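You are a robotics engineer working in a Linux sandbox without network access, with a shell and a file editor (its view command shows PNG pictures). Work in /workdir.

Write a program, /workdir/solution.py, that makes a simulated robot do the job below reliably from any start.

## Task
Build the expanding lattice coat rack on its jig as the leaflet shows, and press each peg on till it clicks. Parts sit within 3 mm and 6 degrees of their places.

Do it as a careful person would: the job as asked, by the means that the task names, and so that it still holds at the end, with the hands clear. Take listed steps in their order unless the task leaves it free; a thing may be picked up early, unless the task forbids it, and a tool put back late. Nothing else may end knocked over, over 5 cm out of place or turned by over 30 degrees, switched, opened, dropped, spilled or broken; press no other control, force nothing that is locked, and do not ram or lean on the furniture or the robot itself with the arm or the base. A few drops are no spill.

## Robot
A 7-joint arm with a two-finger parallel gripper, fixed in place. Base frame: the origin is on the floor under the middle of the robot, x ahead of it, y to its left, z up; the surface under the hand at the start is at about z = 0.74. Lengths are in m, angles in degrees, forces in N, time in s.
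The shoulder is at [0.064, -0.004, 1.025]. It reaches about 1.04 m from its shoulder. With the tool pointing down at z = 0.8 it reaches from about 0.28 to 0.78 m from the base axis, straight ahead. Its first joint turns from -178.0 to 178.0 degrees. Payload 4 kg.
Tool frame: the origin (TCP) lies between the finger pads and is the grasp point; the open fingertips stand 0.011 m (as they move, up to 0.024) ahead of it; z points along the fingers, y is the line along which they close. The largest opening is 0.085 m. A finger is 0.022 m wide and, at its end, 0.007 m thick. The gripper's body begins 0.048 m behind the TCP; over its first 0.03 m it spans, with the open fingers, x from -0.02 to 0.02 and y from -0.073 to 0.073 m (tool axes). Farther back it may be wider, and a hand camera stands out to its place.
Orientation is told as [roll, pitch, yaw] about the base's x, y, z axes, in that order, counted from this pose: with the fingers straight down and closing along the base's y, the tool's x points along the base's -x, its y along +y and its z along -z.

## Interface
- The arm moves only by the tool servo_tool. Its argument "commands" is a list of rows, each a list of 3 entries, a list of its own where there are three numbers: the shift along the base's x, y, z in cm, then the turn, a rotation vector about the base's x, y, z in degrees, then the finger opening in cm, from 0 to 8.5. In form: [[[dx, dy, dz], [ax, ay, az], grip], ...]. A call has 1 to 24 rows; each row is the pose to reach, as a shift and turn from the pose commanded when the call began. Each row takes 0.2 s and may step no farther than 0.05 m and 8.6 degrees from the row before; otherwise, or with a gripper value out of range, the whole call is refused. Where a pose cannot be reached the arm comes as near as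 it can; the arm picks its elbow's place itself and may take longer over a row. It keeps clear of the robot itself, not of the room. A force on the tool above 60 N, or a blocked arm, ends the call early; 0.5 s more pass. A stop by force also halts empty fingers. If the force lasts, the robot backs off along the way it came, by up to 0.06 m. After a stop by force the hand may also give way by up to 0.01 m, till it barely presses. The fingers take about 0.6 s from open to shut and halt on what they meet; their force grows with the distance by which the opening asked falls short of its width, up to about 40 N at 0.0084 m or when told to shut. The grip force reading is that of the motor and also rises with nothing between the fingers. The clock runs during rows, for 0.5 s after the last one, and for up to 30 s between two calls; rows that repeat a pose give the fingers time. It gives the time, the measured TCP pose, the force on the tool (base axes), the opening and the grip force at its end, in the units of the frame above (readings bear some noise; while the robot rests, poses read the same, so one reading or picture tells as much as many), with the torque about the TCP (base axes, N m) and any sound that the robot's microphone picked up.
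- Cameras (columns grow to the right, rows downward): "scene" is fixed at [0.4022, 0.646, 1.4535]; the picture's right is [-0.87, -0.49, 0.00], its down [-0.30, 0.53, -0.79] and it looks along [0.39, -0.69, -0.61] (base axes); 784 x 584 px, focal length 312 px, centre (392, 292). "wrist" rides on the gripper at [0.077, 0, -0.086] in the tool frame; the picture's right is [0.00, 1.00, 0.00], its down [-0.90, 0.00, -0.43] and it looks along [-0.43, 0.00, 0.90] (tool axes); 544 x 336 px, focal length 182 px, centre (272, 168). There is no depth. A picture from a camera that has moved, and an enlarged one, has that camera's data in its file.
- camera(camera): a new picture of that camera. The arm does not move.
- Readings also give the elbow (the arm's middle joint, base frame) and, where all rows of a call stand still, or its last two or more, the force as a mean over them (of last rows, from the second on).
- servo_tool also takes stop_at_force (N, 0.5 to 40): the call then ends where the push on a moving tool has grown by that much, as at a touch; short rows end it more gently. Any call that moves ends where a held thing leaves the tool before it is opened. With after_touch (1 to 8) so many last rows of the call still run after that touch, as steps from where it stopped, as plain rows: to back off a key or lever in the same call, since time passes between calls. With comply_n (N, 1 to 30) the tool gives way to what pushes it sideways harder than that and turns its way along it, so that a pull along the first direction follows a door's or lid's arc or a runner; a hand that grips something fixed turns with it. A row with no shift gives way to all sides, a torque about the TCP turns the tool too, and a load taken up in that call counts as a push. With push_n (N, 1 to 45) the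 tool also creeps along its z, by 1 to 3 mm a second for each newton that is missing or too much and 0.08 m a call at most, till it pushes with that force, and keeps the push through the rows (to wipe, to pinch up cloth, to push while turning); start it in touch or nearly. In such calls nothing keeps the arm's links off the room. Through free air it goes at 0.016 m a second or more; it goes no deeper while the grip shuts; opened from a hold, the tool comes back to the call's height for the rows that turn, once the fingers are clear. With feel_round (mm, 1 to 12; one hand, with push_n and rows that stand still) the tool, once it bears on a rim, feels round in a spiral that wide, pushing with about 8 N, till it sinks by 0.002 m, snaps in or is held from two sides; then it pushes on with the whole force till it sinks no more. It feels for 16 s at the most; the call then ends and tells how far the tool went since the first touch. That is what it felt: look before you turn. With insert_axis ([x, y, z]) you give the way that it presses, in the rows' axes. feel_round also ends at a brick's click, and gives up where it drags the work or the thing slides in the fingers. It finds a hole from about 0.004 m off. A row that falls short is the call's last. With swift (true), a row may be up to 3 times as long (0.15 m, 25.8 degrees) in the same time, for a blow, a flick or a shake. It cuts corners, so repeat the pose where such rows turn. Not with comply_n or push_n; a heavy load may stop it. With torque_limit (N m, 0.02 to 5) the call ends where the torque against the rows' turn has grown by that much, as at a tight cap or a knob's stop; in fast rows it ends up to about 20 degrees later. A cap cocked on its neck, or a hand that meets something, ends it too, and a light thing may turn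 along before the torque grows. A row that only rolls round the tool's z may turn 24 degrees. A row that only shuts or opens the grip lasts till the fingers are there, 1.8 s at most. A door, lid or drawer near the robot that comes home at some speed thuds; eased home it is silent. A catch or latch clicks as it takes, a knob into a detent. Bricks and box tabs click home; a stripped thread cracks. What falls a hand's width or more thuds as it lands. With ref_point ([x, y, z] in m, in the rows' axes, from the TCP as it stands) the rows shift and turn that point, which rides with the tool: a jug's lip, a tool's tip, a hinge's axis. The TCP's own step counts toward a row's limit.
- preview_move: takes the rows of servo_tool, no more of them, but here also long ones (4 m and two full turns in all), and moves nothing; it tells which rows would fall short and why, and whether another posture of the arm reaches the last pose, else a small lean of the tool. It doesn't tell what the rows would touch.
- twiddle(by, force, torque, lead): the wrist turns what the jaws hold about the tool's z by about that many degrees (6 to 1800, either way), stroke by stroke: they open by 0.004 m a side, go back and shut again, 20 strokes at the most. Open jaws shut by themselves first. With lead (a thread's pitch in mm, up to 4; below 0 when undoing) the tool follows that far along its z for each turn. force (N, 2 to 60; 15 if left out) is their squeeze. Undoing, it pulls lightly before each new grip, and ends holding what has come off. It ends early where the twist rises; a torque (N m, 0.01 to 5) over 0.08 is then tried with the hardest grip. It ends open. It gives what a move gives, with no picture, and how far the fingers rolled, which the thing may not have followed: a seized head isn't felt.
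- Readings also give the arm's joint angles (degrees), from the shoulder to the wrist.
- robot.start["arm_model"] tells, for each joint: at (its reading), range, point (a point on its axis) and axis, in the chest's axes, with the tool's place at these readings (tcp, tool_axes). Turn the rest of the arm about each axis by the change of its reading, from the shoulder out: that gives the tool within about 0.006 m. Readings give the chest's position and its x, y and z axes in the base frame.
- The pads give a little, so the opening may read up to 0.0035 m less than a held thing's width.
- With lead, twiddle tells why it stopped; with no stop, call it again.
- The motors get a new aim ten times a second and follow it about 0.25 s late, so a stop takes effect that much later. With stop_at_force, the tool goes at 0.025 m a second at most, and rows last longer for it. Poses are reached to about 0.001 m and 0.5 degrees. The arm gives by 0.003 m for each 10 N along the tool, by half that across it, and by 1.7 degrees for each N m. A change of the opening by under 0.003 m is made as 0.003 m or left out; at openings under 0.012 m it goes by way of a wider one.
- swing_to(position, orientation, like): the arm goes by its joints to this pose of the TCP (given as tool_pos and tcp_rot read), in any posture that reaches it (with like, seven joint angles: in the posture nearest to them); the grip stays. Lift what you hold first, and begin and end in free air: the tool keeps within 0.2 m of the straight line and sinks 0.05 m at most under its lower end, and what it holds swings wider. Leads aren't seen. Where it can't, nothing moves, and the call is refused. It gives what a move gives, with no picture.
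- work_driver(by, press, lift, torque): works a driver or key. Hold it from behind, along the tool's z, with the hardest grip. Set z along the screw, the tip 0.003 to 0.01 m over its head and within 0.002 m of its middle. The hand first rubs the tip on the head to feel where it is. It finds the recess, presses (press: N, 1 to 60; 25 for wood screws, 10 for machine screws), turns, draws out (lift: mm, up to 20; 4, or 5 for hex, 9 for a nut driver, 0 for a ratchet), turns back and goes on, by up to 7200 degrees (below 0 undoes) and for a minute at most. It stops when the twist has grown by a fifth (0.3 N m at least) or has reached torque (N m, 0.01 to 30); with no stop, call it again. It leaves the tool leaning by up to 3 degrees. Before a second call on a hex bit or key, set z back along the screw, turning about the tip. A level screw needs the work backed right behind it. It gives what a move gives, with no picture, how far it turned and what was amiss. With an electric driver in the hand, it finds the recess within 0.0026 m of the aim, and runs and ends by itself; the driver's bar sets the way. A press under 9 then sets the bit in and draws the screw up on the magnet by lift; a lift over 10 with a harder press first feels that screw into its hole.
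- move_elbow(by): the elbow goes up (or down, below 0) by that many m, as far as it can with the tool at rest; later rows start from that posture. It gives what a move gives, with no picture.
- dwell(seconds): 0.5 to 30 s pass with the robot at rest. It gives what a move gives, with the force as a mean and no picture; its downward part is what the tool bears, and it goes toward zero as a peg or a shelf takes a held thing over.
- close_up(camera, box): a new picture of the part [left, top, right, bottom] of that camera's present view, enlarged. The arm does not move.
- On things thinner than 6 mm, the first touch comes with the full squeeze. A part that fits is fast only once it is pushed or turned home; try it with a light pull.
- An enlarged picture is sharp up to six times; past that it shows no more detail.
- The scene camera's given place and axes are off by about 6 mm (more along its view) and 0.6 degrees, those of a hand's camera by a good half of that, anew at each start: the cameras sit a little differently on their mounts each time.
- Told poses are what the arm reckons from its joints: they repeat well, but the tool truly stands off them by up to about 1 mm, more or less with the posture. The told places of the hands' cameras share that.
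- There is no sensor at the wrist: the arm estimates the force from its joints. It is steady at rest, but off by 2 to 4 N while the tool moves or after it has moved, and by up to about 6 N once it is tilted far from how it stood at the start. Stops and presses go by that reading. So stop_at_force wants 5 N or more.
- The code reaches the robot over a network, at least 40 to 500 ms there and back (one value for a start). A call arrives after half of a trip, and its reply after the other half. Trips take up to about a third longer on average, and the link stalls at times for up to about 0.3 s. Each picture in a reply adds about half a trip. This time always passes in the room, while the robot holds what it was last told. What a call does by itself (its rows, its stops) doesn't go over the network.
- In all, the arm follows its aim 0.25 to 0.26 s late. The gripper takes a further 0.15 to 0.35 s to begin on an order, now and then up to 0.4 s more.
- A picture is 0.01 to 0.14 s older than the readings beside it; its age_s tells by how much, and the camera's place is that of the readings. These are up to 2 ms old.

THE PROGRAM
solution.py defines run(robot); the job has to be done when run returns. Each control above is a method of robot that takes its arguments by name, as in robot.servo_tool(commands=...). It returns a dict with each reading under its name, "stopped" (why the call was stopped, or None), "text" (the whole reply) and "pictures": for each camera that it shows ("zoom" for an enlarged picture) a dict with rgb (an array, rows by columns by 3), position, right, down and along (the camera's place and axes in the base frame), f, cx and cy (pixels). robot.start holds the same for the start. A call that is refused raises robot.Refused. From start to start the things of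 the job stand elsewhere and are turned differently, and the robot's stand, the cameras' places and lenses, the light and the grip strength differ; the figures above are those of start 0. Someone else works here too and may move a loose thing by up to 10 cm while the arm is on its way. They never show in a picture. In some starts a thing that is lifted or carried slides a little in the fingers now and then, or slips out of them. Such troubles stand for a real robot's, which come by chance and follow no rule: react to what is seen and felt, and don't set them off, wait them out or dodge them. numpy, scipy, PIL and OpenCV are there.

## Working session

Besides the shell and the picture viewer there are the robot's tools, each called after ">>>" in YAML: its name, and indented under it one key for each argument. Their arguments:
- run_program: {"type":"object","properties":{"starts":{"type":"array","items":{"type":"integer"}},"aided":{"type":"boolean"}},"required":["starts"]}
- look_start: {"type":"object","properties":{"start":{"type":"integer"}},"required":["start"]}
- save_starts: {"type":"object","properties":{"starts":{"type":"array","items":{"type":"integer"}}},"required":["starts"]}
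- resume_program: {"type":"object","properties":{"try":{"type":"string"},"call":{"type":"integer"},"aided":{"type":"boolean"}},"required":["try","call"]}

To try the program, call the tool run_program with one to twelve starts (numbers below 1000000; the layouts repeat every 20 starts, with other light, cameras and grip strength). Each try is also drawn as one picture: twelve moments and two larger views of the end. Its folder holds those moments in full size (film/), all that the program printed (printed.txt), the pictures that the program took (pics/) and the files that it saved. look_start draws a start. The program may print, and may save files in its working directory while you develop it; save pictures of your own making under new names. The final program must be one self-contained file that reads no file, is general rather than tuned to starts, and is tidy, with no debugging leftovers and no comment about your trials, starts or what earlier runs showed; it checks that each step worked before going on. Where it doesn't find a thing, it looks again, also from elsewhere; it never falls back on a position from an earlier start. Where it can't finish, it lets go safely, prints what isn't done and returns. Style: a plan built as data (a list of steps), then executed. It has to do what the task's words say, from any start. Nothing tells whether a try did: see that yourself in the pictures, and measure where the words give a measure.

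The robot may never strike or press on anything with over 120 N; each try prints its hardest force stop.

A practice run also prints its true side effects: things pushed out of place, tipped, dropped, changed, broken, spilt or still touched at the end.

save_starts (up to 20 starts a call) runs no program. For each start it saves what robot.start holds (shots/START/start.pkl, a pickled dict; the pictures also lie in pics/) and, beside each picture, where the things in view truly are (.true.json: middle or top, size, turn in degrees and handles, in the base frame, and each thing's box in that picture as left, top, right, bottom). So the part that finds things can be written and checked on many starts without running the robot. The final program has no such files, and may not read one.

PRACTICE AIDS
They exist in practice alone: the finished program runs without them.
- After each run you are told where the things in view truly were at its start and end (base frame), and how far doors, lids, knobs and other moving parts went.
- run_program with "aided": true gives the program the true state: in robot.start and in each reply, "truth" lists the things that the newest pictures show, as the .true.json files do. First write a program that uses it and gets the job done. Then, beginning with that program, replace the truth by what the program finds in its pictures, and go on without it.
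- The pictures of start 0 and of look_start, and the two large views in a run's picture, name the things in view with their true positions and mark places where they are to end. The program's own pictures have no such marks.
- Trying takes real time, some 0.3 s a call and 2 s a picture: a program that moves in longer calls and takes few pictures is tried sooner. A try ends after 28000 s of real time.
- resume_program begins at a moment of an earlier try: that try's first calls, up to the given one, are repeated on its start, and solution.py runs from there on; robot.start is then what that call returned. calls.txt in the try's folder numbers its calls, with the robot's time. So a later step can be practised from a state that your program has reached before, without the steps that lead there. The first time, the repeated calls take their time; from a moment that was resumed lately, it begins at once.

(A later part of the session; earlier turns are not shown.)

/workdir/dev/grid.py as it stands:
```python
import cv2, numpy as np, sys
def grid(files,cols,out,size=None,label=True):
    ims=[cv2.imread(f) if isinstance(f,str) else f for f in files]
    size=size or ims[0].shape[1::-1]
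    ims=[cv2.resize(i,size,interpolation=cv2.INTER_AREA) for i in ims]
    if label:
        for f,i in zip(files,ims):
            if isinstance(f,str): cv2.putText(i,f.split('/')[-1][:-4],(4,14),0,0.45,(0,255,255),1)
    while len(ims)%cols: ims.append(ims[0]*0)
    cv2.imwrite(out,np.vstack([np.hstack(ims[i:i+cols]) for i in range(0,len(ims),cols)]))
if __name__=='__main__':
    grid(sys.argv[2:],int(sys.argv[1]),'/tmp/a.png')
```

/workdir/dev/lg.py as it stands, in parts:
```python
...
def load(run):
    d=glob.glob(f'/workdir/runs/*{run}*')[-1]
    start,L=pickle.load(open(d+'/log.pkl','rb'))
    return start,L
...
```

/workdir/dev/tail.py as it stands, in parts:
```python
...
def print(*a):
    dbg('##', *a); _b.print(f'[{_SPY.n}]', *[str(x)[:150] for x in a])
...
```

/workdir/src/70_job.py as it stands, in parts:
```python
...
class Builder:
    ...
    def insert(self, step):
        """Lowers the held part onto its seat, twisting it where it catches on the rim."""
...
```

```bash
cd /workdir && for s in 0 1 2 5 7 9; do echo == $s; grep -v spotted runs/014_start$s/dbg.txt | cut -c1-170 | head -60; done
```

```text
== 0
[21 34s] jig [650.4 -25.3 755.4   0.1  -0.   -0. ] fix [-0.2 -0.9  1.3  0.  -0.2  0.1]
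[23 38s] leaflet [838.3   5.2 740.4   0.    0.   11.5] 0.77
[51 124s] fit the pin at right 
[55 131s]   located pin [665.5 192.8 747.    0.1  -0.   -0. ] 0.69 0.95 0.95
[55 131s]   grasp [665.5 192.7 791.4 180.    0.    0. ] held [   0.    -0.    44.4 -179.9    0.     0. ] 18.0
[57 133s]   still [-0.1 -0.3  0.1  0.  -0.1 -0. ] 0.88
[60 137s]   gripped 8.0 [-0.2 -0.1 -0.1  0.  -0.1  0.4]
[65 143s]   as held [ 0.4 -0.1  1.7 -0.   0.8 -0. ] 0.97
[65 143s]   in hand [ 0.4 -0.1  1.7 -0.   0.8 -0. ] 0.97 8.0
[65 143s]   mate [ 0.1 -0.3] 1.0
[67 146s]   down [ 0.2  0.5  1.2  0.1 -0.1  0. ] [0.9 0.7 1. ]
[70 149s]   in place fit the pin at right [ 0.8 -0.   2.2  0.1  0.3  0. ] 0.84 2.42 1.0
[70 149s] fit the pin at far right 
[74 154s]   located pin [619.4 192.7 747.5   0.1   0.    0. ] 0.6 0.95 0.68
[74 154s]   grasp [619.4 192.6 791.9 180.    0.    0. ] held [  -0.    -0.    44.4 -179.9   -0.     0. ] 18.0
[76 155s]   still [ 0.2 -0.1  0.1 -0.  -0.   0. ] 0.87
[79 159s]   gripped 8.0 [ 0.2 -0.3 -0.3  0.1  0.3 -0.1]
[83 164s]   as held [ 0.7 -0.   1.3 -0.1  0.5 -0. ] 0.97
[83 164s]   in hand [ 0.7 -0.   1.3 -0.1  0.5 -0. ] 0.97 8.0
[83 164s]   mate [ 0.4 -0.2] 1.0
[85 167s]   down [-0.2  0.4  0.7  0.1 -0.   0. ] [1.5 0.8 2.3]
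[88 170s]   in place fit the pin at far right [0.5 0.1 1.8 0.1 0.6 0. ] 0.9 2.15 1.0
[88 170s] fit the pin at near right 
[92 174s]   located pin [711.6 192.8 746.9   0.1   0.    0. ] 0.67 0.95 0.98
[92 174s]   grasp [711.6 192.8 791.2 180.    0.    0. ] held [  -0.    -0.    44.4 -179.9   -0.     0. ] 18.0
[93 176s] !! out of reach, approached as far as the arm can: row 2 (row 2: joint 1 at its end (1 is at the shoulder); short by 0.009 m and 1.0 degrees)
[94 176s]   still [-0.3 -0.2  0.1  0.  -0.  -0. ] 0.9
[95 178s] !! out of reach, approached as far as the arm can: row 2 (row 2: joint 1 at its end (1 is at the shoulder); short by 0.009 m and 0.0 degrees)
[97 180s]   gripped 0.0 [ -4.1   2.2 -18.3   0.1   0.4   0.7]
[98 181s] ## Trying to fit the pin at near right: the pin isn't properly between the fingers.
[98 181s] fit the pin at near right upset
[101 185s]   in place fit the pin at near right [ 0.5  0.4  2.2 -2.2  6.  -0.1] 0.32 5.89 0.04
[102 185s]   in place fit the pin at far right [ 0.   0.5  1.2 -0.1 -0.1  0. ] 1.0 1.38 0.7
[103 185s]   in place fit the pin at right [ 0.3  0.9  1.8 -0.2  0.1 -0. ] 0.91 2.17 1.0
[105 188s] fit the pin at near right 
[109 192s]   located pin [642.4 236.6 747.4   0.1   0.    0. ] 0.7 0.92 0.94
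[109 192s]   grasp [642.5 236.6 791.8 180.    0.    0. ] held [  -0.    -0.    44.4 -179.9   -0.     0. ] 18.0
[111 194s]   still [-0.  -0.1  0.1 -0.  -0.   0. ] 0.89
[114 197s]   gripped 8.0 [ 0.3  0.4  0.1  0.2 -0.3 -0.1]
[118 203s]   as held [ 0.6 -0.7  1.4  0.2  0.6  0. ] 0.95
[118 203s]   in hand [ 0.6 -0.7  1.4  0.2  0.6  0. ] 0.95 8.0
[118 203s]   mate [ 0.  -0.5] 1.0
[120 206s]   down [ 0.5  0.2  1.2  0.  -0.2  0. ] [0.4 0.6 2.3]
[123 209s]   in place fit the pin at near right [1.1 0.3 2.  0.1 0.3 0. ] 0.9 2.48 1.0
[123 209s] fit the pin at middle 
[127 213s]   located pin [711.6 192.4 747.    0.   -0.   -0. ] 0.69 0.95 0.97
[127 213s]   grasp [711.6 192.4 791.4 180.    0.    0. ] held [   0.    -0.    44.4 -180.     0.     0. ] 18.0
[128 214s] !! out of reach, approached as far as the arm can: row 2 (row 2: joint 1 at its end (1 is at the shoulder); short by 0.008 m and 1.0 degrees)
[129 214s]   still [-0.3  0.3  0.1  0.  -0.  -0. ] 0.89
[130 215s] !! out of reach, approached as far as the arm can: row 2 (row 2: joint 1 at its end (1 is at the shoulder); short by 0.01 m and 1.0 degrees)
[132 218s]   gripped 0.0 [ -3.7   2.8 -19.    0.1   0.3   0.4]
[133 219s] ## Trying to fit the pin at middle: the pin isn't properly between the fingers.
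[133 219s] fit the pin at middle upset
[136 223s]   in place fit the pin at middle [0.8 0.2 3.6 0.3 2.4 0. ] 0.5 4.58 0.0
[137 223s]   in place fit the pin at near right [ 0.4  0.3  0.5 -0.   0.1  0. ] 0.81 0.8 1.0
[138 223s]   in place fit the pin at far right [-0.1  0.3  1.2 -0.1 -0.1  0. ] 1.0 1.26 0.7
[139 223s]   in place fit the pin at right [ 0.1  0.8  1.5 -0.2  0.1 -0. ] 0.91 1.78 1.0
[139 223s] fit the pin at middle 
[143 227s]   located pin [711.5 192.4 747.6   0.    0.    0. ] 0.69 0.96 0.97
[143 227s]   grasp [711.5 192.4 791.9 180.    0.    0. ] held [  -0.    -0.    44.4 -180.    -0.     0. ] 18.0
== 1
[21 35s] jig [650.8 -26.  755.2  -0.1  -0.1   0. ] fix [ 2.6 -2.7 -1.4  0.1  0.3  0.3]
[23 38s] leaflet [850.9  66.  740.2   0.    0.   -4.5] 0.81
[51 118s] fit the pin at right 
[55 125s]   located pin [667.2 192.  749.1  -0.1  -0.2   0. ] 0.67 0.91 1.0
[55 125s]   grasp [667.1 192.  793.4 180.    0.    0. ] held [  0.1   0.   44.4 179.9   0.2   0. ] 18.0
[57 127s]   still [-0.1  0.1  0.1 -0.  -0.1 -0. ] 0.87
[60 131s]   gripped 8.1 [ 0.2  0.3  0.2  0.1  0.2 -0.1]
[64 136s]   as held [0.  0.  0.1 0.2 0.2 0. ] 0.97
[64 136s]   in hand [0.  0.  0.1 0.2 0.2 0. ] 0.97 8.1
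[64 136s]   mate [-0.  -0.5] 1.0
[66 139s]   down [ 0.3 -0.1  1.8 -0.1  0.1 -0. ] [-0.3  0.4  3.9]
[69 142s]   in place fit the pin at right [ 1.4 -1.1  3.6 -0.3  0.3 -0. ] 0.8 4.17 1.0
[69 142s] fit the pin at far right 
[73 147s]   located pin [621.1 192.  748.4  -0.   -0.1   0. ] 0.7 0.95 0.93
[73 147s]   grasp [621.1 192.1 792.7 180.    0.    0. ] held [  0.1   0.   44.4 180.    0.1   0. ] 18.0
[75 148s]   still [-0.9  0.   0.1 -0.1 -0.1  0. ] 0.83
[78 152s]   gripped 8.1 [-0.2 -0.7 -0.3  0.3 -0.1  0. ]
[82 158s]   as held [-0.5  0.8  1.2  0.1  0.3  0. ] 0.96
[82 158s]   in hand [-0.5  0.8  1.2  0.1  0.3  0. ] 0.96 8.1
[82 158s]   mate [-0.1 -0.4] 1.0
[84 161s]   down [ 0.1 -0.1  2.   0.2 -0.1 -0. ] [2.1 1.4 4. ]
[87 164s]   in place fit the pin at far right [ 1.3 -0.9  3.5 -0.3  0.3 -0. ] 0.77 3.92 1.0
[87 164s] fit the pin at near right 
[91 168s]   located pin [713.1 191.8 749.   -0.   -0.2  -0. ] 0.64 0.95 1.0
[91 168s]   grasp [713.  191.8 793.3 180.    0.    0. ] held [  0.1   0.   44.4 180.    0.2   0. ] 18.0
[92 170s] !! out of reach, approached as far as the arm can: row 2 (row 2: joint 1 at its end (1 is at the shoulder); short by 0.009 m and 1.0 degrees)
[93 170s]   still [-0.6  0.2  0.1 -0.  -0.   0. ] 0.85
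[94 171s] !! out of reach, approached as far as the arm can: row 1 (row 1: joint 1 at its end (1 is at the shoulder); short by 0.004 m and 0.0 degrees)
[96 174s]   gripped 0.0 [ -4.9   2.2 -21.5   0.2   0.7   0.4]
[97 175s] ## Trying to fit the pin at near right: the pin isn't properly between the fingers.
[97 175s] fit the pin at near right upset
[100 179s]   in place fit the pin at near right [ 0.2 -1.4  1.8 -6.4  3.8 -0.2] 0.37 4.98 0.04
[101 179s]   in place fit the pin at far right [ 0.2 -1.   2.4 -0.3 -0.2  0. ] 1.0 2.7 0.68
[102 179s]   in place fit the pin at right [ 0.1 -1.4  2.3 -0.6 -0.1  0. ] 0.81 2.79 1.0
[104 182s] fit the pin at near right 
[108 186s]   located pin [644.3 236.  748.4   0.   -0.   -0. ] 0.78 0.81 1.0
[108 186s]   grasp [644.3 236.  792.8 180.    0.    0. ] held [   0.    -0.    44.4 -180.     0.     0. ] 18.0
[110 188s]   still [-0.7 -0.   0.1 -0.  -0.1  0. ] 0.79
[113 192s]   gripped 8.1 [ 0.   0.4 -0.4  0.2 -0.1  0.3]
[117 197s]   as held [ 0.4 -0.4  1.6  0.3  0.4  0. ] 0.96
[117 197s]   in hand [ 0.4 -0.4  1.6  0.3  0.4  0. ] 0.96 8.1
[117 197s]   mate [ 0.1 -0.7] 1.0
[119 200s]   down [ 0.5  0.6  2.1  0.4  0.  -0. ] [0.3 1.  7.2]
[121 203s]   twisted [ 0.4  0.7  1.8  0.4 -0.1 -0.1] [0.5 0.1 4.7]
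[124 207s]   in place fit the pin at near right [ 0.6 -0.4  2.7 -0.2  0.1  0. ] 0.91 2.81 1.0
[124 207s] fit the pin at middle 
[128 211s]   located pin [690.3 236.1 747.8   0.   -0.2  -0. ] 0.67 0.87 1.0
[128 211s]   grasp [690.2 236.1 792.2 180.    0.    0. ] held [   0.1   -0.    44.4 -180.     0.2    0. ] 18.0
[129 213s] !! out of reach, approached as far as the arm can: row 2 (row 2: joint 1 at its end (1 is at the shoulder); short by 0.04 m and 2.0 degrees)
[130 213s]   still [-0.7 -0.1  0.1  0.  -0.1  0. ] 0.82
[131 214s] !! out of reach, approached as far as the arm can: row 1 (row 1: joint 1 at its end (1 is at the shoulder); short by 0.006 m and 0.0 degrees)
[133 216s]   gripped 0.0 [-26.5   1.2 -45.4   0.6   2.2   0.4]
[134 218s] ## Trying to fit the pin at middle: the pin isn't properly between the fingers.
[134 218s] fit the pin at middle upset
[135 219s] !! out of reach, approached as far as the arm can: row 2 (row 2: joint 1 at its end (1 is at the shoulder); short by 0.006 m and 0.0 degrees)
[137 222s]   in place fit the pin at middle [ 1.3 -1.1  3.4 -1.7 -1.8  0. ] 0.43 4.22 0.0
[138 222s]   in place fit the pin at near right [-0.1 -0.4  1.4 -0.3  0.1 -0. ] 0.94 1.49 1.0
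[139 222s]   in place fit the pin at far right [ 0.5 -1.3  2.  -0.3 -0.3  0. ] 1.0 2.52 0.68
[140 222s]   in place fit the pin at right [ 0.3 -1.7  1.  -0.3 -0.2  0. ] 0.91 2.01 1.0
[140 222s] fit the pin at middle 
== 2
[21 35s] jig [650.3 -25.2 755.2  -0.1  -0.   -0.1] fix [ 5.1  0.3 -0.9 -0.  -0.1 -0. ]
[23 38s] leaflet [836.2 123.  740.2   0.    0.  -12.1] 0.85
[52 133s] fit the pin at right 
[56 140s]   located pin [665.5 192.8 747.8  -0.   -0.    0. ] 0.66 0.94 1.0
[56 140s]   grasp [665.5 192.8 792.1 180.    0.    0. ] held [  0.    0.   44.4 180.    0.    0. ] 18.0
[58 142s]   still [-0.   0.1  0.1  0.  -0.  -0. ] 0.86
[61 146s]   gripped 8.1 [-0.4  0.4 -0.6  0.2 -0.1 -0.3]
[65 151s]   as held [ 0.4 -0.3  0.8  0.1  0.4  0. ] 1.0
[65 151s]   in hand [ 0.4 -0.3  0.8  0.1  0.4  0. ] 1.0 8.1
[65 151s]   mate [ 0.3 -0.3] 1.0
[67 154s]   down [ 0.2  0.1  1.2  0.1 -0.1  0.1] [-1.6  0.8  0.7]
[70 157s]   in place fit the pin at right [ 0.7 -0.2  2.3 -0.1  0.5 -0. ] 0.84 2.64 1.0
[70 157s] fit the pin at far right 
[74 162s]   located pin [619.6 192.6 747.3  -0.1  -0.1   0. ] 0.76 0.95 0.95
[74 162s]   grasp [619.5 192.6 791.6 180.    0.    0. ] held [  0.    0.   44.4 179.9   0.1   0. ] 18.0
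[76 164s]   still [-0.5  0.3  0.1  0.  -0.1 -0. ] 0.88
[79 168s]   gripped 8.1 [-0.6  0.2  0.3 -0.   0.2 -0.1]
[83 173s]   as held [0.1 0.2 1.4 0.2 0.5 0. ] 0.95
[83 173s]   in hand [0.1 0.2 1.4 0.2 0.5 0. ] 0.95 8.1
[83 173s]   mate [0.1 0. ] 1.0
[85 176s]   down [ 0.3 -0.   1.   0.2 -0.1 -0. ] [-2.4 -0.7  4. ]
[88 179s]   in place fit the pin at far right [ 0.7 -0.4  2.2 -0.1  0.3 -0. ] 0.86 2.47 1.0
[88 179s] fit the pin at near right 
[92 183s]   located pin [711.2 192.6 747.6  -0.1  -0.    0. ] 0.67 0.79 1.0
[92 183s]   grasp [711.2 192.7 792.  180.    0.    0. ] held [  0.    0.   44.4 179.9   0.    0. ] 18.0
[93 185s] !! out of reach, approached as far as the arm can: row 2 (row 2: joint 1 at its end (1 is at the shoulder); short by 0.008 m and 1.0 degrees)
[94 185s]   still [ 0.2  0.2  0.1  0.  -0.  -0. ] 0.87
[95 186s] !! out of reach, approached as far as the arm can: row 2 (row 2: joint 1 at its end (1 is at the shoulder); short by 0.009 m and 1.0 degrees)
[97 189s]   gripped 0.0 [ -4.1   2.2 -18.4   0.2   0.5   0.4]
[98 190s] ## Trying to fit the pin at near right: the pin isn't properly between the fingers.
[98 190s] fit the pin at near right upset
[100 193s]   in place fit the pin at near right [ 0.4 -0.3  2.6 -2.2  5.6 -0.1] 0.35 5.57 0.02
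[101 193s]   in place fit the pin at far right [-0.2 -0.3  2.  -0.2 -0.1  0. ] 1.0 2.1 0.69
[102 193s]   in place fit the pin at right [-0.2 -0.3  1.3 -0.3 -0.1  0. ] 0.89 1.38 1.0
[104 195s] fit the pin at near right 
[108 200s]   located pin [642.4 236.6 747.6  -0.   -0.   -0. ] 0.81 0.94 1.0
[108 200s]   grasp [642.4 236.6 791.9 180.    0.    0. ] held [  0.    0.   44.4 180.    0.    0. ] 18.0
[110 201s]   still [ 0.2  0.2  0.1 -0.  -0.   0. ] 0.86
[113 205s]   gripped 8.1 [ 0.1 -0.7  0.3 -0.1 -0.1 -0. ]
[117 211s]   as held [ 0.2  1.   0.8 -0.3  0.4 -0. ] 0.95
[117 211s]   in hand [ 0.2  1.   0.8 -0.3  0.4 -0. ] 0.95 8.1
[117 211s]   mate [-0.2 -0.1] 1.0
[119 214s]   down [ 0.1  0.3  0.9 -0.1  0.2  0.1] [ 0.9 -1.9  3.6]
[122 217s]   in place fit the pin at near right [ 0.3 -0.3  2.3 -0.1  0.5  0. ] 0.94 2.48 1.0
[122 217s] fit the pin at middle 
[126 221s]   located pin [688.4 236.6 747.9   0.1  -0.   -0. ] 0.8 0.95 1.0
[126 221s]   grasp [688.4 236.6 792.3 180.    0.    0. ] held [   0.    -0.    44.4 -179.9    0.     0. ] 18.0
[127 223s] !! out of reach, approached as far as the arm can: row 2 (row 2: joint 1 at its end (1 is at the shoulder); short by 0.04 m and 2.0 degrees)
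[128 223s]   still [ 0.1  0.   0.1 -0.1 -0.1  0. ] 0.94
[129 224s] !! out of reach, approached as far as the arm can: row 1 (row 1: joint 1 at its end (1 is at the shoulder); short by 0.006 m and 0.0 degrees)
[131 226s]   gripped 0.0 [-28.1   1.5 -45.5   0.1   2.3   0.6]
[132 228s] ## Trying to fit the pin at middle: the pin isn't properly between the fingers.
[132 228s] fit the pin at middle upset
[133 229s] !! out of reach, approached as far as the arm can: row 2 (row 2: joint 1 at its end (1 is at the shoulder); short by 0.006 m and 0.0 degrees)
[135 232s]   in place fit the pin at middle [ 0.8 -0.8  2.9 -1.5 -2.9  0. ] 0.41 3.62 0.0
[136 232s]   in place fit the pin at near right [-0.4 -0.5  0.3 -0.1 -0.   0. ] 0.95 0.76 1.0
[137 232s]   in place fit the pin at far right [-0.1 -0.6  1.6 -0.1 -0.2  0. ] 1.0 1.7 0.84
[138 232s]   in place fit the pin at right [-0.1 -0.5  1.3 -0.3 -0.1  0. ] 0.95 1.42 1.0
[138 232s] fit the pin at middle 
[142 236s]   located pin [688.6 236.7 747.5  -0.   -0.   -0. ] 0.78 0.95 1.0
== 5
[21 37s] jig [648.9 -25.3 756.3  -0.1  -0.1  -0.1] fix [ 0.4  1.2  1.2 -0.1  0.2 -0.2]
[23 40s] leaflet [786.4  24.  741.3   0.    0.    7.9] 0.77
[51 122s] fit the pin at right 
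[55 129s]   located pin [662.9 191.6 748.3   0.1  -0.   -0. ] 0.61 0.83 0.93
[55 129s]   grasp [662.9 191.6 792.7 180.    0.    0. ] held [   0.    -0.    44.4 -179.9    0.     0. ] 18.0
[57 131s]   still [ 0.7  0.4  0.  -0.1  0.1 -0. ] 0.9
[60 136s]   gripped 8.0 [ 0.3 -0.7 -0.5  0.   0.   0.3]
[65 142s]   as held [ 0.7  0.7  0.5 -0.3  0.7 -0. ] 0.96
[65 142s]   in hand [ 0.7  0.7  0.5 -0.3  0.7 -0. ] 0.96 8.0
[65 142s]   mate [ 0.4 -0.1] 1.0
[67 145s]   down [-0.  -0.4  0.2 -0.2  0.3  0.1] [-0.6 -0.7  3.3]
[70 148s]   in place fit the pin at right [ 1.6  0.2  1.7 -0.   0.3  0. ] 0.82 2.51 1.0
[70 148s] fit the pin at far right 
[74 153s]   located pin [617.8 192.6 746.8  -0.    0.    0. ] 0.51 0.89 0.31
[74 153s] ## Trying to fit the pin at far right: the pin isn't where it was.
[74 153s] fit the pin at far right upset
[76 156s]   in place fit the pin at far right [-0.3  0.9  7.7 -5.8 -1.6  0.1] 0.43 9.86 0.0
[77 156s]   in place fit the pin at right [ 0.3  0.2  1.6 -0.6 -0.   0. ] 0.76 1.8 1.0
[87 175s] fit the pin at far right 
[91 179s]   located pin [618.2 192.3 747.8   0.   -0.   -0. ] 0.53 0.9 0.39
[91 179s] ## Trying to fit the pin at far right: the pin isn't where it was.
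[91 179s] fit the pin at far right upset
[93 182s]   in place fit the pin at far right [-0.2  1.   8.8 -6.  -3.6  0.2] 0.52 11.39 0.0
[94 182s]   in place fit the pin at right [ 0.2  0.1  1.4 -0.6  0.   0. ] 0.77 1.61 1.0
[104 200s] fit the pin at far right 
[108 205s]   located pin [618.1 192.4 747.8   0.    0.    0. ] 0.54 0.94 0.43
[108 205s]   grasp [618.1 192.4 792.2 180.    0.    0. ] held [  -0.    -0.    44.4 -180.    -0.     0. ] 18.0
[110 207s]   still [-0.2  0.2  0.1 -0.1 -0.   0. ] 0.88
[113 211s]   gripped 8.0 [ 0.4 -0.4 -0.1 -0.1  0.1 -0.2]
[118 218s]   as held [ 0.1  0.7  1.  -0.3  0.6 -0. ] 0.98
[118 218s]   in hand [ 0.1  0.7  1.  -0.3  0.6 -0. ] 0.98 8.0
[118 218s]   mate [0.3 0. ] 1.0
[120 221s]   down [0.2 0.3 0.1 0.  0.  0. ] [0.1 0.1 4. ]
[123 224s]   in place fit the pin at far right [ 1.4 -0.   1.5 -0.2  0.3 -0. ] 0.85 2.26 1.0
[123 224s] fit the pin at near right 
[127 228s]   located pin [687.1 236.4 748.4   0.1  -0.   -0. ] 0.65 0.93 0.93
[127 228s]   grasp [687.1 236.3 792.8 180.    0.    0. ] held [   0.    -0.    44.4 -179.9    0.     0. ] 18.0
[128 230s] !! out of reach, approached as far as the arm can: row 2 (row 2: joint 1 at its end (1 is at the shoulder); short by 0.007 m and 0.0 degrees)
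[129 230s]   still [ 0.1  0.4  0.  -0.  -0.1  0. ] 0.92
[130 231s] !! out of reach, approached as far as the arm can: row 1 (row 1: joint 1 at its end (1 is at the shoulder); short by 0.006 m and 0.0 degrees)
[132 234s]   gripped 0.0 [-24.3   2.4 -45.3   0.4   2.1   0.4]
[133 235s] ## Trying to fit the pin at near right: the pin isn't properly between the fingers.
[133 235s] fit the pin at near right upset
[134 237s] !! out of reach, approached as far as the arm can: row 2 (row 2: joint 1 at its end (1 is at the shoulder); short by 0.006 m and 0.0 degrees)
[136 239s]   in place fit the pin at near right [-0.2 -0.3  2.3 -2.   2.  -0. ] 0.44 3.19 0.01
[137 239s]   in place fit the pin at far right [ 0.  -0.7 -0.6 -0.2 -0.1  0. ] 1.0 0.95 0.67
[138 239s]   in place fit the pin at right [-0.  -0.4  0.3 -0.4 -0.1  0. ] 0.82 0.56 1.0
[138 239s] fit the pin at near right 
[142 244s]   located pin [687.2 236.6 746.9   0.   -0.   -0. ] 0.65 0.91 0.94
[142 244s]   grasp [687.1 236.6 791.3 180.    0.    0. ] held [   0.    -0.    44.4 -180.     0.     0. ] 18.0
[143 246s] !! out of reach, approached as far as the arm can: row 2 (row 2: joint 1 at its end (1 is at the shoulder); short by 0.04 m and 2.0 degrees)
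[144 246s]   still [-0.4  0.1  0.1  0.  -0.1 -0. ] 0.85
[145 248s] !! out of reach, approached as far as the arm can: row 1 (row 1: joint 1 at its end (1 is at the shoulder); short by 0.006 m and 0.0 degrees)
[147 250s]   gripped 0.0 [-26.3   2.  -46.4   0.    2.2   0.1]
[148 252s] ## Trying to fit the pin at near right: the pin isn't properly between the fingers.
[148 252s] fit the pin at near right upset
[149 254s] !! out of reach, approached as far as the arm can: row 2 (row 2: joint 1 at its end (1 is at the shoulder); short by 0.006 m and 0.0 degrees)
[151 256s]   in place fit the pin at near right [-0.1 -0.4  2.1 -1.8  1.5 -0. ] 0.39 2.82 0.01
[152 256s]   in place fit the pin at far right [ 0.2 -0.7 -0.4 -0.2 -0.   0. ] 1.0 0.86 0.67
[153 256s]   in place fit the pin at right [ 0.2 -0.6 -0.  -0.5 -0.   0. ] 0.88 0.68 1.0
== 7
[21 35s] jig [650.2 -25.5 756.   -0.1   0.1  -0.1] fix [ 1.3  1.3  5.1 -0.  -0.2  0.1]
[23 38s] leaflet [782.5  84.2 741.    0.    0.   -3.1] 0.79
[52 144s] fit the pin at right 
[56 151s]   located pin [666.1 192.7 748.1  -0.1   0.1  -0. ] 0.63 0.97 0.94
[56 151s]   grasp [666.2 192.7 792.4 180.    0.    0. ] held [ -0.1   0.   44.4 179.9  -0.1   0. ] 18.0
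[58 154s]   still [-0.1  0.1  0.1 -0.  -0.1  0. ] 0.85
[61 158s]   gripped 8.0 [-0.7  0.2  0.8  0.2  0.2 -0. ]
[64 162s] !! stopped in row 8: the held thing left the tool; the commanded pose is now the measured one
[64 162s] ## Trying to fit the pin at right: the arm stopped: stopped in row 8: the held thing left the tool; the commanded pose is now the measured one.
[64 162s] fit the pin at right upset
[66 164s]   in place fit the pin at right [  0.1  -0.6   3.  -16.1   5.1  -0.7] 0.3 11.86 0.0
[94 225s] fit the pin at right 
[98 231s]   located pin [ 652.6   17.7  764.  -177.4   82.7  145.6] 0.36 0.99 0.97
[98 231s]   grasp [665.7   7.7 782.3 180.  -15.  -37.1] held [-20.6  -0.   13.4   0.  -67.7 180. ] 18.0
[100 235s]   still [-0.6 -0.1 -0.3  0.  -0.  -0. ] 0.94
[103 238s]   gripped 8.0 [-0.1  0.3  0.1 -0.2 -0.1 -0.1]
[108 244s]   as held [-0.6  0.4 -0.8  0.   1.2 -0. ] 0.84
[108 244s]   in hand [-0.6  0.4 -0.9  0.1  1.6 -0. ] 0.89 8.0
[108 244s]   put down [449.5 -19.9 769.2 179.8 -23.8 -89.9] [450.2  -5.7 749.4  90.   90.    0. ]
[112 250s] fit the pin at right 
[116 255s]   located pin [449.2  -7.  749.8 179.5  82.9  90. ] 0.37 0.91 0.93
[116 255s]   grasp [449.5 -43.  764.5 180.  -55.   90.5] held [   8.6    0.    37.9 -180.    42.1    0. ] 18.0
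[118 261s]   still [ 0.5  0.3 -0.2  0.  -0.  -0. ] 0.87
[121 264s]   gripped 8.0 [-0.5  0.   0.2 -0.   0.1  0.2]
[126 271s]   as held [-2.1 -0.5  1.   1.1  0.5  0. ] 0.94
[126 271s]   in hand [-2.1 -0.5  1.   1.1  0.5  0. ] 0.94 8.0
[126 271s]   put down [449.   -4.6 774.2 178.3  41.5  88.8] [450.2 -25.  741.   -0.   -0.   90. ]
[130 278s] fit the pin at right 
[134 283s]   located pin [449.5 -24.5 741.3  -0.1   0.1  -0. ] 0.48 0.95 0.01
[134 283s] ## Trying to fit the pin at right: the pin isn't where it was.
[134 283s] fit the pin at right upset
[136 286s]   in place fit the pin at right [ -0.3  -0.2   2.9 -15.3   7.5  -1. ] 0.29 12.21 0.0
[161 342s] !! out of reach, approached as far as the arm can: row 13 (row 13: joint 1 at its end (1 is at the shoulder); short by 0.013 m and 0.0 degrees)
[164 348s] fit the pin at right 
[168 356s]   located pin [449.9 -24.7 741.3  -0.    0.   -0. ] 0.48 0.98 0.0
[168 356s] ## Trying to fit the pin at right: the pin isn't where it was.
[168 356s] fit the pin at right upset
[170 358s]   in place fit the pin at right [ 0.3 -0.   3.8 -9.9  1.6 -0.2] 0.31 8.39 0.0
[195 415s] !! out of reach, approached as far as the arm can: row 13 (row 13: joint 1 at its end (1 is at the shoulder); short by 0.016 m and 0.0 degrees)
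[198 421s] fit the pin at right 
[202 428s]   located pin [449.8 -24.6 741.9  -0.1   0.1  -0. ] 0.48 0.97 0.0
[202 428s] ## Trying to fit the pin at right: the pin isn't where it was.
[202 428s] fit the pin at right upset
[204 431s]   in place fit the pin at right [  0.2  -0.7   3.4 -16.9   4.8  -0.7] 0.33 12.33 0.0
[229 489s] !! out of reach, approached as far as the arm can: row 13 (row 13: joint 1 at its end (1 is at the shoulder); short by 0.014 m and 0.0 degrees)
[232 496s] fit the pin at right 
[236 503s]   located pin [450.  -24.7 741.6  -0.    0.1  -0. ] 0.48 0.98 0.0
[236 503s] ## Trying to fit the pin at right: the pin isn't where it was.
[236 503s] fit the pin at right upset
[238 506s]   in place fit the pin at right [  0.4  -1.    3.1 -15.9   5.   -0.6] 0.29 11.48 0.0
[263 562s] !! out of reach, approached as far as the arm can: row 13 (row 13: joint 1 at its end (1 is at the shoulder); short by 0.015 m and 0.0 degrees)
[266 568s] fit the pin at right 
[270 575s]   located pin [449.7 -24.7 741.9  -0.1   0.1  -0. ] 0.48 0.98 0.0
[270 575s] ## Trying to fit the pin at right: the pin isn't where it was.
[270 575s] fit the pin at right upset
[272 578s]   in place fit the pin at right [ -0.1  -0.9   3.3 -16.7   4.9  -0.7] 0.38 11.9 0.0
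[297 634s] !! out of reach, approached as far as the arm can: row 13 (row 13: joint 1 at its end (1 is at the shoulder); short by 0.014 m and 0.0 degrees)
[300 639s] fit the pin at right 
[304 646s]   located pin [449.9 -24.8 741.6  -0.1   0.1  -0. ] 0.48 0.97 0.0
[304 646s] ## Trying to fit the pin at right: the pin isn't where it was.
== 9
[21 39s] jig [649.2 -24.2 755.5   0.    0.   -0.2] fix [-0.8  3.5  2.3  0.  -0.2  0.1]
[23 43s] leaflet [ 822.7 -120.7  740.5    0.     0.    -0.7] 0.79
[52 145s] fit the pin at right 
[56 153s]   located pin [664.7 193.4 748.8   0.    0.    0. ] 0.73 0.9 0.96
[56 153s]   grasp [664.7 193.3 793.2 180.    0.    0. ] held [  -0.    -0.    44.4 -180.    -0.     0. ] 18.0
[58 156s]   still [ 0.1  0.3  0.  -0.   0.  -0. ] 0.88
[61 161s]   gripped 8.0 [ 0.4 -0.5  0.  -0.1 -0.1 -0. ]
[65 167s]   as held [ 0.2  1.3 -0.6 -0.3  0.1 -0. ] 0.95
[65 167s]   in hand [ 0.2  1.3 -0.6 -0.3  0.1 -0. ] 0.95 8.0
[65 167s]   mate [ 0.8 -0. ] 1.0
[67 170s]   down [ 0.8  0.3  0.5  0.  -0.2  0.2] [-1.8  0.2  2.7]
[70 174s]   in place fit the pin at right [2.  0.2 2.3 0.1 0.4 0. ] 0.91 3.23 1.0
[70 174s] fit the pin at far right 
[74 179s]   located pin [618.5 193.5 748.1   0.    0.    0. ] 0.63 0.92 0.57
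[74 179s]   grasp [618.6 193.5 792.5 180.    0.    0. ] held [  -0.    -0.    44.4 -180.    -0.     0. ] 18.0
[76 181s]   still [ 0.1  0.3  0.1  0.  -0.  -0. ] 0.88
[79 186s]   gripped 8.0 [-0.2 -0.1 -0.6  0.2 -0.2  0. ]
[83 192s]   as held [-0.6  1.1 -0.4  0.1  0.   0. ] 0.96
[83 192s]   in hand [-0.6  1.1 -0.4  0.1  0.   0. ] 0.96 8.0
[83 192s]   mate [0.5 0.2] 1.0
[85 195s]   down [ 0.4 -0.1  0.1  0.1 -0.1  0.2] [-0.6 -0.8 -0.2]
[88 198s]   in place fit the pin at far right [ 2.2  0.2  2.4 -0.   0.3 -0. ] 0.92 3.48 1.0
[88 198s] fit the pin at near right 
[92 203s]   located pin [711.1 193.  748.7   0.1   0.1   0. ] 0.76 0.91 0.99
[92 203s]   grasp [711.1 193.  793.1 180.    0.    0. ] held [  -0.    -0.1   44.4 -179.9   -0.1    0. ] 18.0
[93 206s] !! out of reach, approached as far as the arm can: row 2 (row 2: joint 1 at its end (1 is at the shoulder); short by 0.008 m and 1.0 degrees)
[94 206s]   still [ 0.3  0.7  0.1 -0.  -0.   0. ] 0.79
[95 207s] !! out of reach, approached as far as the arm can: row 2 (row 2: joint 1 at its end (1 is at the shoulder); short by 0.009 m and 1.0 degrees)
[97 210s]   gripped 0.0 [ -3.3   3.7 -18.    0.1   0.6   0.6]
[98 212s] ## Trying to fit the pin at near right: the pin isn't properly between the fingers.
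[98 212s] fit the pin at near right upset
[101 216s]   in place fit the pin at near right [ 0.2  0.1  1.6 -6.3  3.9 -0.2] 0.35 5.87 0.01
[102 216s]   in place fit the pin at far right [ 0.8  0.2  1.6 -0.1  0.  -0. ] 1.0 1.81 1.0
[103 216s]   in place fit the pin at right [ 1.3  0.8  2.6 -0.3 -0.   0. ] 0.92 3.1 1.0
[105 220s] fit the pin at near right 
[109 224s]   located pin [641.8 237.8 748.3   0.1  -0.   -0. ] 0.66 0.94 0.89
[109 224s]   grasp [641.8 237.7 792.7 180.    0.    0. ] held [   0.    -0.    44.4 -179.9    0.     0. ] 18.0
[111 227s]   still [-0.1 -0.1  0.1 -0.  -0.   0. ] 0.86
[114 232s]   gripped 8.0 [ 0.7  0.   0.3 -0.2 -0.3 -0.2]
[118 238s]   as held [ 0.5  0.6  1.  -0.4  0.5 -0. ] 0.92
[118 238s]   in hand [ 0.5  0.6  1.  -0.4  0.5 -0. ] 0.92 8.0
[118 238s]   mate [ 0.4 -0.2] 1.0
[120 241s]   down [ 0.2  0.3  1.5 -0.3  0.3  0.3] [-1.8  1.6  1.4]
[123 244s]   in place fit the pin at near right [0.9 0.4 2.2 0.  0.4 0. ] 0.92 2.58 1.0
[123 244s] fit the pin at middle 
[127 249s]   located pin [711.2 193.4 748.5   0.1   0.    0. ] 0.74 0.93 0.97
[127 249s]   grasp [711.2 193.4 792.9 180.    0.    0. ] held [  -0.    -0.1   44.4 -179.9   -0.     0. ] 18.0
[128 251s] !! out of reach, approached as far as the arm can: row 2 (row 2: joint 1 at its end (1 is at the shoulder); short by 0.01 m and 1.0 degrees)
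[129 251s]   still [-0.   0.2  0.1 -0.  -0.   0. ] 0.79
[130 253s] !! out of reach, approached as far as the arm can: row 2 (row 2: joint 1 at its end (1 is at the shoulder); short by 0.01 m and 0.0 degrees)
[132 256s]   gripped 0.0 [ -4.6   2.8 -18.4   0.2   0.5   0.2]
[133 257s] ## Trying to fit the pin at middle: the pin isn't properly between the fingers.
[133 257s] fit the pin at middle upset
[136 262s]   in place fit the pin at middle [ 1.  -0.2  3.2  0.3  1.   0. ] 0.53 3.78 0.0
[137 262s]   in place fit the pin at near right [ 0.3  0.4  1.6 -0.   0.2 -0. ] 0.94 1.75 1.0
[138 262s]   in place fit the pin at far right [ 0.8 -0.   1.2 -0.   0.  -0. ] 1.0 1.5 0.99
[139 262s]   in place fit the pin at right [ 1.3  0.7  2.6 -0.3 -0.   0. ] 0.92 3.06 1.0
[139 262s] fit the pin at middle 
[143 268s]   located pin [711.3 193.2 748.7   0.1   0.    0. ] 0.73 0.93 0.97
[143 268s]   grasp [711.4 193.1 793.1 180.    0.    0. ] held [  -0.    -0.1   44.4 -179.9   -0.     0. ] 18.0
```

```bash
cd /workdir && python dev/lg.py pics 014_start7 132 134 98 116 162 163 && cp /tmp/a.png /tmp/b.png && python dev/lg.py pics 014_start5 72 74 25 26 27 28
```

```text
(no output)
```

View /tmp/b.png

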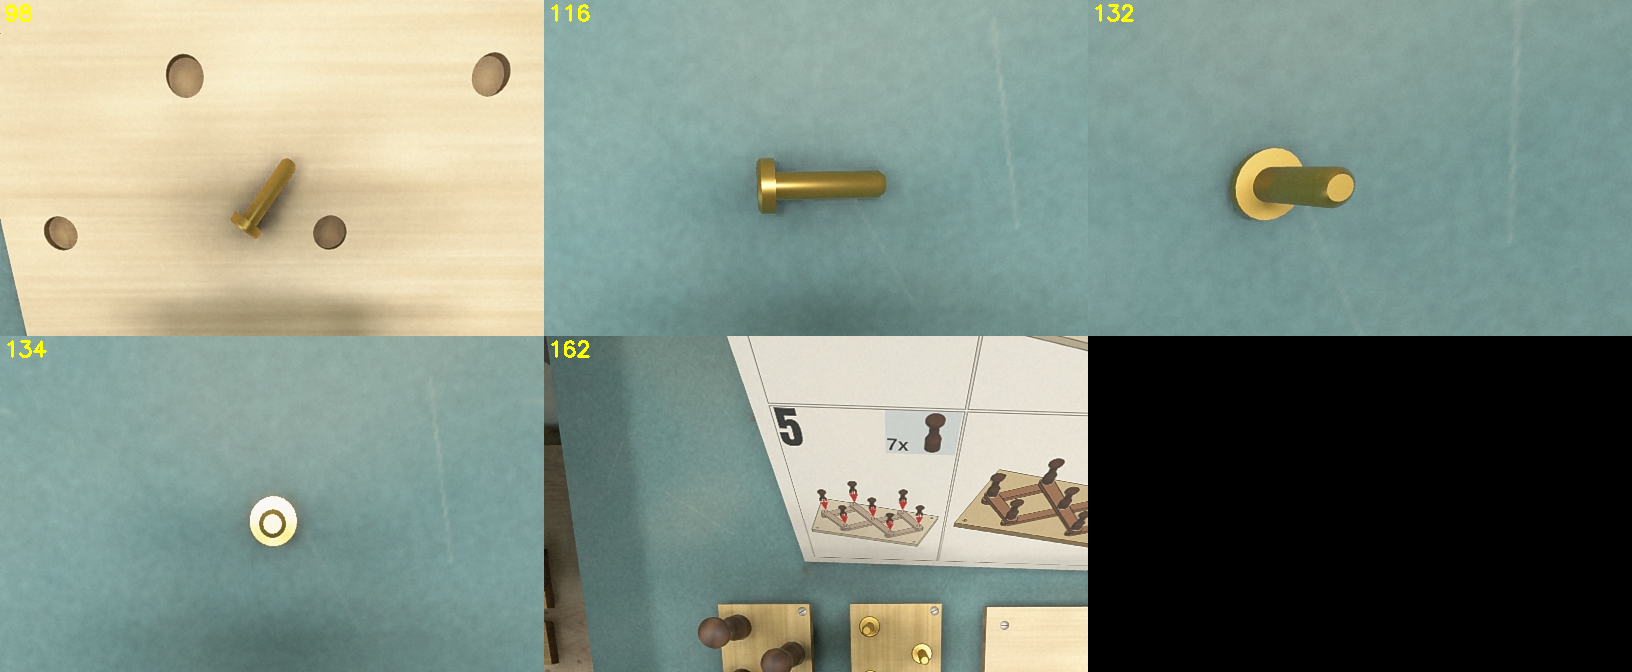

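View /tmp/a.png

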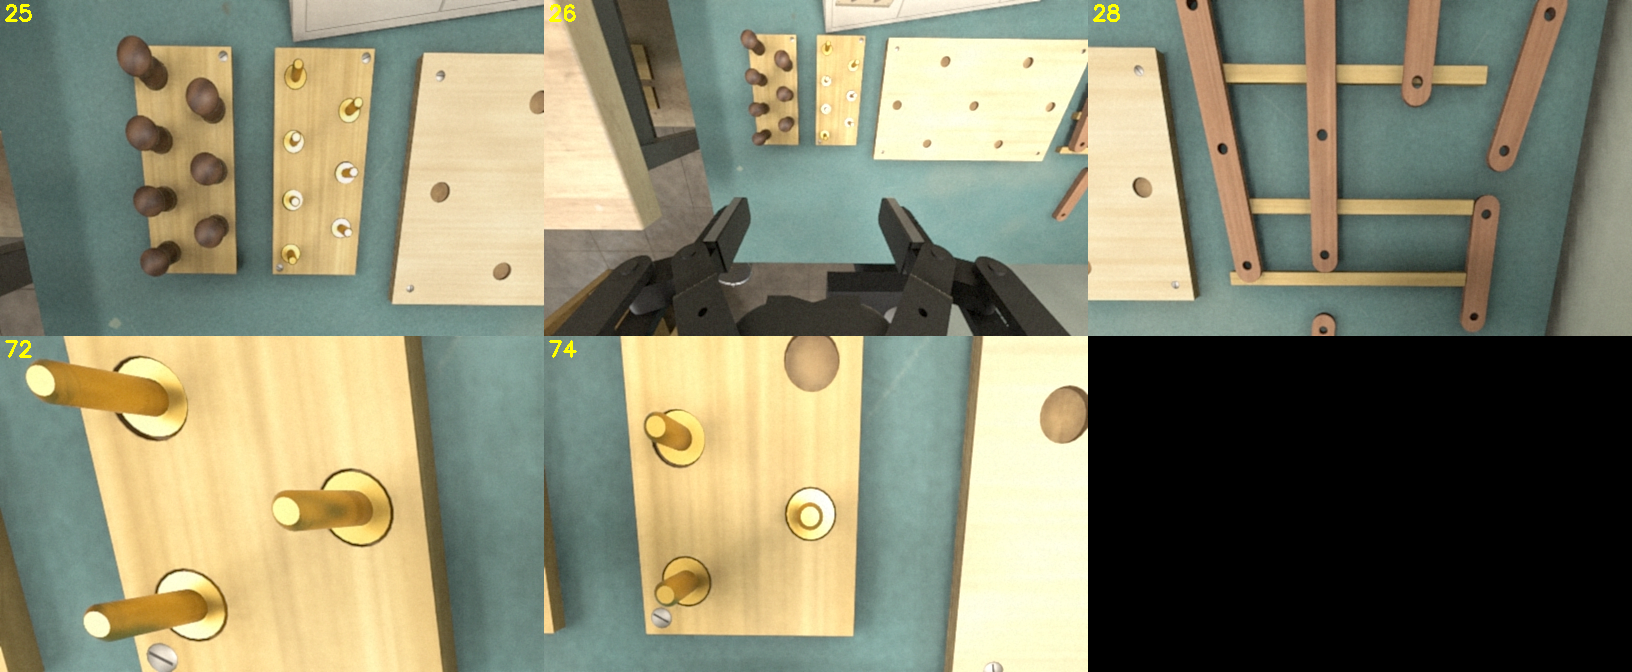

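```bash
cd /workdir && cat > /tmp/j.py <<'E'
import sys; sys.path.insert(0,'/workdir/dev')
import lg, numpy as np
start,L=lg.load(sys.argv[1])
for n,name,kw,q in L:
    if int(sys.argv[2])<=n<=int(sys.argv[3]) and 'tool_pos' in q:
        print(n,name,q['tool_pos'],q['tcp_rot'],q.get('joint angles',q.get('joint_angles')),q.get('elbow'))
E
python /tmp/j.py 014_start0 1 60; python - <<'E'
import sys; sys.path.insert(0,'/workdir/dev')
import lg
start,L=lg.load('014_start0')
print(L[0][3].keys()); print(start['arm_model'])
E
```

```text
1 swing_to [0.5202, -0.0003, 0.9997] [0.0, 0.0, 179.9] [0.6, 22.8, 1.1, 86.4, -0.5, 70.7, 0.6] [0.2229, -0.004, 1.413]
2 servo_tool [0.5396, 0.0005, 1.012] [-0.2, 5.0, 180.0] [0.4, 21.4, 1.0, 86.5, -0.7, 67.2, 0.7] [0.214, -0.0038, 1.4171]
4 servo_tool [0.6505, -0.0269, 0.8986] [0.1, 0.0, -180.0] [-1.9, 45.1, 1.8, 66.2, -1.3, 68.8, 3.6] [0.3581, -0.0149, 1.322]
6 servo_tool [0.6505, -0.0262, 0.86] [-0.1, 0.0, 135.3] [3.4, 47.5, 12.3, 69.5, -10.1, 64.0, -35.3] [0.371, 0.013, 1.308]
8 servo_tool [0.6508, -0.0258, 0.8595] [0.1, -0.1, 90.2] [8.6, 48.6, 23.1, 69.5, -18.9, 65.6, -74.6] [0.3739, 0.042, 1.3009]
10 servo_tool [0.6504, -0.0264, 0.8696] [20.1, 0.0, -180.0] [13.4, 48.7, 11.8, 68.8, 12.3, 65.5, -10.7] [0.3691, 0.0679, 1.3021]
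12 servo_tool [0.6505, -0.0271, 0.8702] [-0.3, 20.1, 179.8] [-5.2, 36.0, -2.5, 94.8, 0.2, 29.3, 3.1] [0.3051, -0.0281, 1.365]
14 servo_tool [0.6501, -0.0262, 0.8687] [-19.7, 0.1, 179.9] [-18.8, 50.6, -13.2, 65.8, -10.0, 68.0, 14.0] [0.3651, -0.1099, 1.293]
16 servo_tool [0.6504, -0.0268, 0.8596] [-0.3, -0.1, -89.9] [-14.2, 50.2, -24.1, 68.1, 20.2, 66.0, 79.6] [0.3699, -0.0841, 1.296]
18 servo_tool [0.6503, -0.0273, 0.8603] [-0.2, -0.2, -134.8] [-9.2, 48.5, -13.3, 68.3, 11.0, 64.7, 40.7] [0.3691, -0.056, 1.3048]
20 servo_tool [0.6106, -0.0258, 0.8588] [0.1, -11.7, 179.9] [-3.3, 51.0, -1.7, 63.0, 1.9, 77.8, 1.4] [0.386, -0.0241, 1.2902]
22 servo_tool [0.6498, -0.0257, 0.9557] [0.1, 29.7, 179.9] [-6.4, 25.5, -4.2, 99.6, 0.8, 25.3, 2.4] [0.2387, -0.0261, 1.405]
24 servo_tool [0.5906, 0.2555, 1.0016] [-0.2, 5.4, -179.7] [25.3, 37.0, -2.8, 62.5, 4.1, 75.7, -28.1] [0.291, 0.103, 1.361]
27 servo_tool [0.5905, -0.346, 1.0018] [0.0, 4.9, 179.9] [-34.3, 44.9, 0.7, 47.3, -3.3, 83.7, 34.9] [0.3019, -0.1718, 1.3232]
30 servo_tool [0.6688, -0.3443, 0.9882] [0.2, 14.9, 179.8] [-33.6, 48.9, -1.5, 43.8, -6.9, 74.7, 33.6] [0.3209, -0.1799, 1.302]
32 servo_tool [0.4701, -0.3458, 1.0016] [-0.2, 5.0, -179.8] [-42.5, 30.3, -0.3, 74.0, -3.6, 72.1, 43.4] [0.2131, -0.1481, 1.3881]
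34 servo_tool [0.7304, -0.3457, 0.9675] [-0.1, 24.9, 179.8] [-34.2, 51.7, -4.1, 45.3, -11.1, 62.2, 35.4] [0.3299, -0.1899, 1.2861]
36 servo_tool [0.5904, -0.0251, 1.0017] [0.3, 5.0, 180.0] [-2.5, 28.5, 0.5, 77.1, -0.2, 69.4, 3.0] [0.2609, -0.014, 1.3939]
38 servo_tool [0.39, -0.0254, 1.0012] [0.3, 5.0, 180.0] [-4.6, 2.8, 0.1, 112.8, -0.2, 59.4, 4.8] [0.0801, -0.0069, 1.4451]
40 servo_tool [0.3909, 0.275, 1.0016] [-0.2, 5.2, -180.0] [28.7, 17.3, -17.4, 95.5, 9.6, 64.4, -49.1] [0.171, 0.0538, 1.4271]
42 servo_tool [0.3303, -0.3455, 1.002] [-0.3, 5.2, 180.0] [-37.2, 18.6, 24.5, 94.0, -13.3, 67.2, 65.3] [0.1651, -0.0872, 1.423]
44 servo_tool [0.7311, -0.0254, 1.0018] [-0.2, 5.2, -180.0] [1.7, 51.8, 15.4, 34.1, -13.0, 89.9, 6.9] [0.392, 0.0038, 1.284]
46 servo_tool [0.7185, 0.2749, 0.9874] [-0.2, 14.9, -179.9] [31.3, 51.1, 19.3, 40.5, -10.2, 75.9, -19.3] [0.344, 0.1658, 1.2879]
48 servo_tool [0.2708, 0.1248, 1.0015] [-0.2, 5.2, -179.9] [51.2, -9.7, 14.6, 123.9, 6.1, 61.3, -39.3] [0.021, -0.0582, 1.4401]
50 servo_tool [0.2705, -0.1761, 1.0016] [-0.3, 5.1, -179.9] [46.3, -24.9, 66.9, 120.8, 22.8, 66.1, 10.8] [-0.0519, -0.1308, 1.409]
52 servo_tool [0.6026, 0.0982, 0.8804] [0.2, 4.7, -179.9] [161.8, -46.7, 131.1, 85.1, 40.5, 61.7, -38.9] [0.3532, -0.0801, 1.3169]
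54 servo_tool [0.6019, 0.1929, 0.8803] [-0.1, 5.2, 180.0] [173.6, -48.7, 132.7, 79.9, 40.7, 63.7, -46.9] [0.3731, -0.0189, 1.306]
56 servo_tool [0.666, 0.1921, 0.8211] [0.0, -0.1, -179.9] [175.4, -65.8, 125.1, 59.4, 50.2, 76.0, -41.8] [0.4421, -0.0162, 1.2019]
58 servo_tool [0.6656, 0.1928, 0.8] [0.0, -0.1, -179.9] [175.3, -67.3, 125.7, 60.5, 51.2, 74.0, -42.6] [0.4462, -0.0161, 1.1922]
59 servo_tool [0.6653, 0.1927, 0.7917] [0.0, -0.1, -179.9] [175.3, -67.9, 125.9, 60.8, 51.6, 73.2, -42.9] [0.4481, -0.0159, 1.1881]
60 servo_tool [0.6653, 0.1928, 0.7915] [0.0, -0.1, 179.6] [175.3, -67.9, 125.9, 60.8, 51.6, 73.1, -43.4] [0.4481, -0.0159, 1.1881]
dict_keys(['stopped', 'text', 'time_s', 'tool_pos', 'tcp_rot', 'force', 'wrist_torque', 'width', 'gripper_force', 'joint angles', 'elbow', 'chest position', 'chest axes', 'pictures'])
{'at': [42.46, 13.88, -1.96, 102.33, 0.52, 63.8, 135.4], 'range': [[-175.0, 175.0], [-126.0, 126.0], [-175.0, 175.0], [2.0, 145.0], [-175.0, 175.0], [-117.0, 117.0], [-175.0, 175.0]], 'point': [[0.06, 0.0, -0.1284], [0.0636, -0.004, 0.0], [0.1052, 0.0254, 0.2042], [0.1379, 0.064, 0.4085], [0.2666, 0.1999, 0.3166], [0.3342, 0.2667, 0.2698], [0.334, 0.2669, 0.1023]], 'axis': [[0.0, 0.0, 1.0], [-0.6751, 0.7378, 0.0], [-0.1769, -0.1619, -0.9708], [-0.6992, 0.7149, 0.0082], [-0.6389, -0.63, 0.4415], [-0.7021, 0.7121, 0.0001], [0.0001, 0.0, 1.0]], 'slides': [False, False, False, False, False, False, False], 'tcp': [0.334, 0.2669, -0.0397], 'tool_axes': [[-1.0, 0.0002, 0.0001], [0.0002, 1.0, 0.0], [-0.0001, 0.0, -1.0]]}
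```

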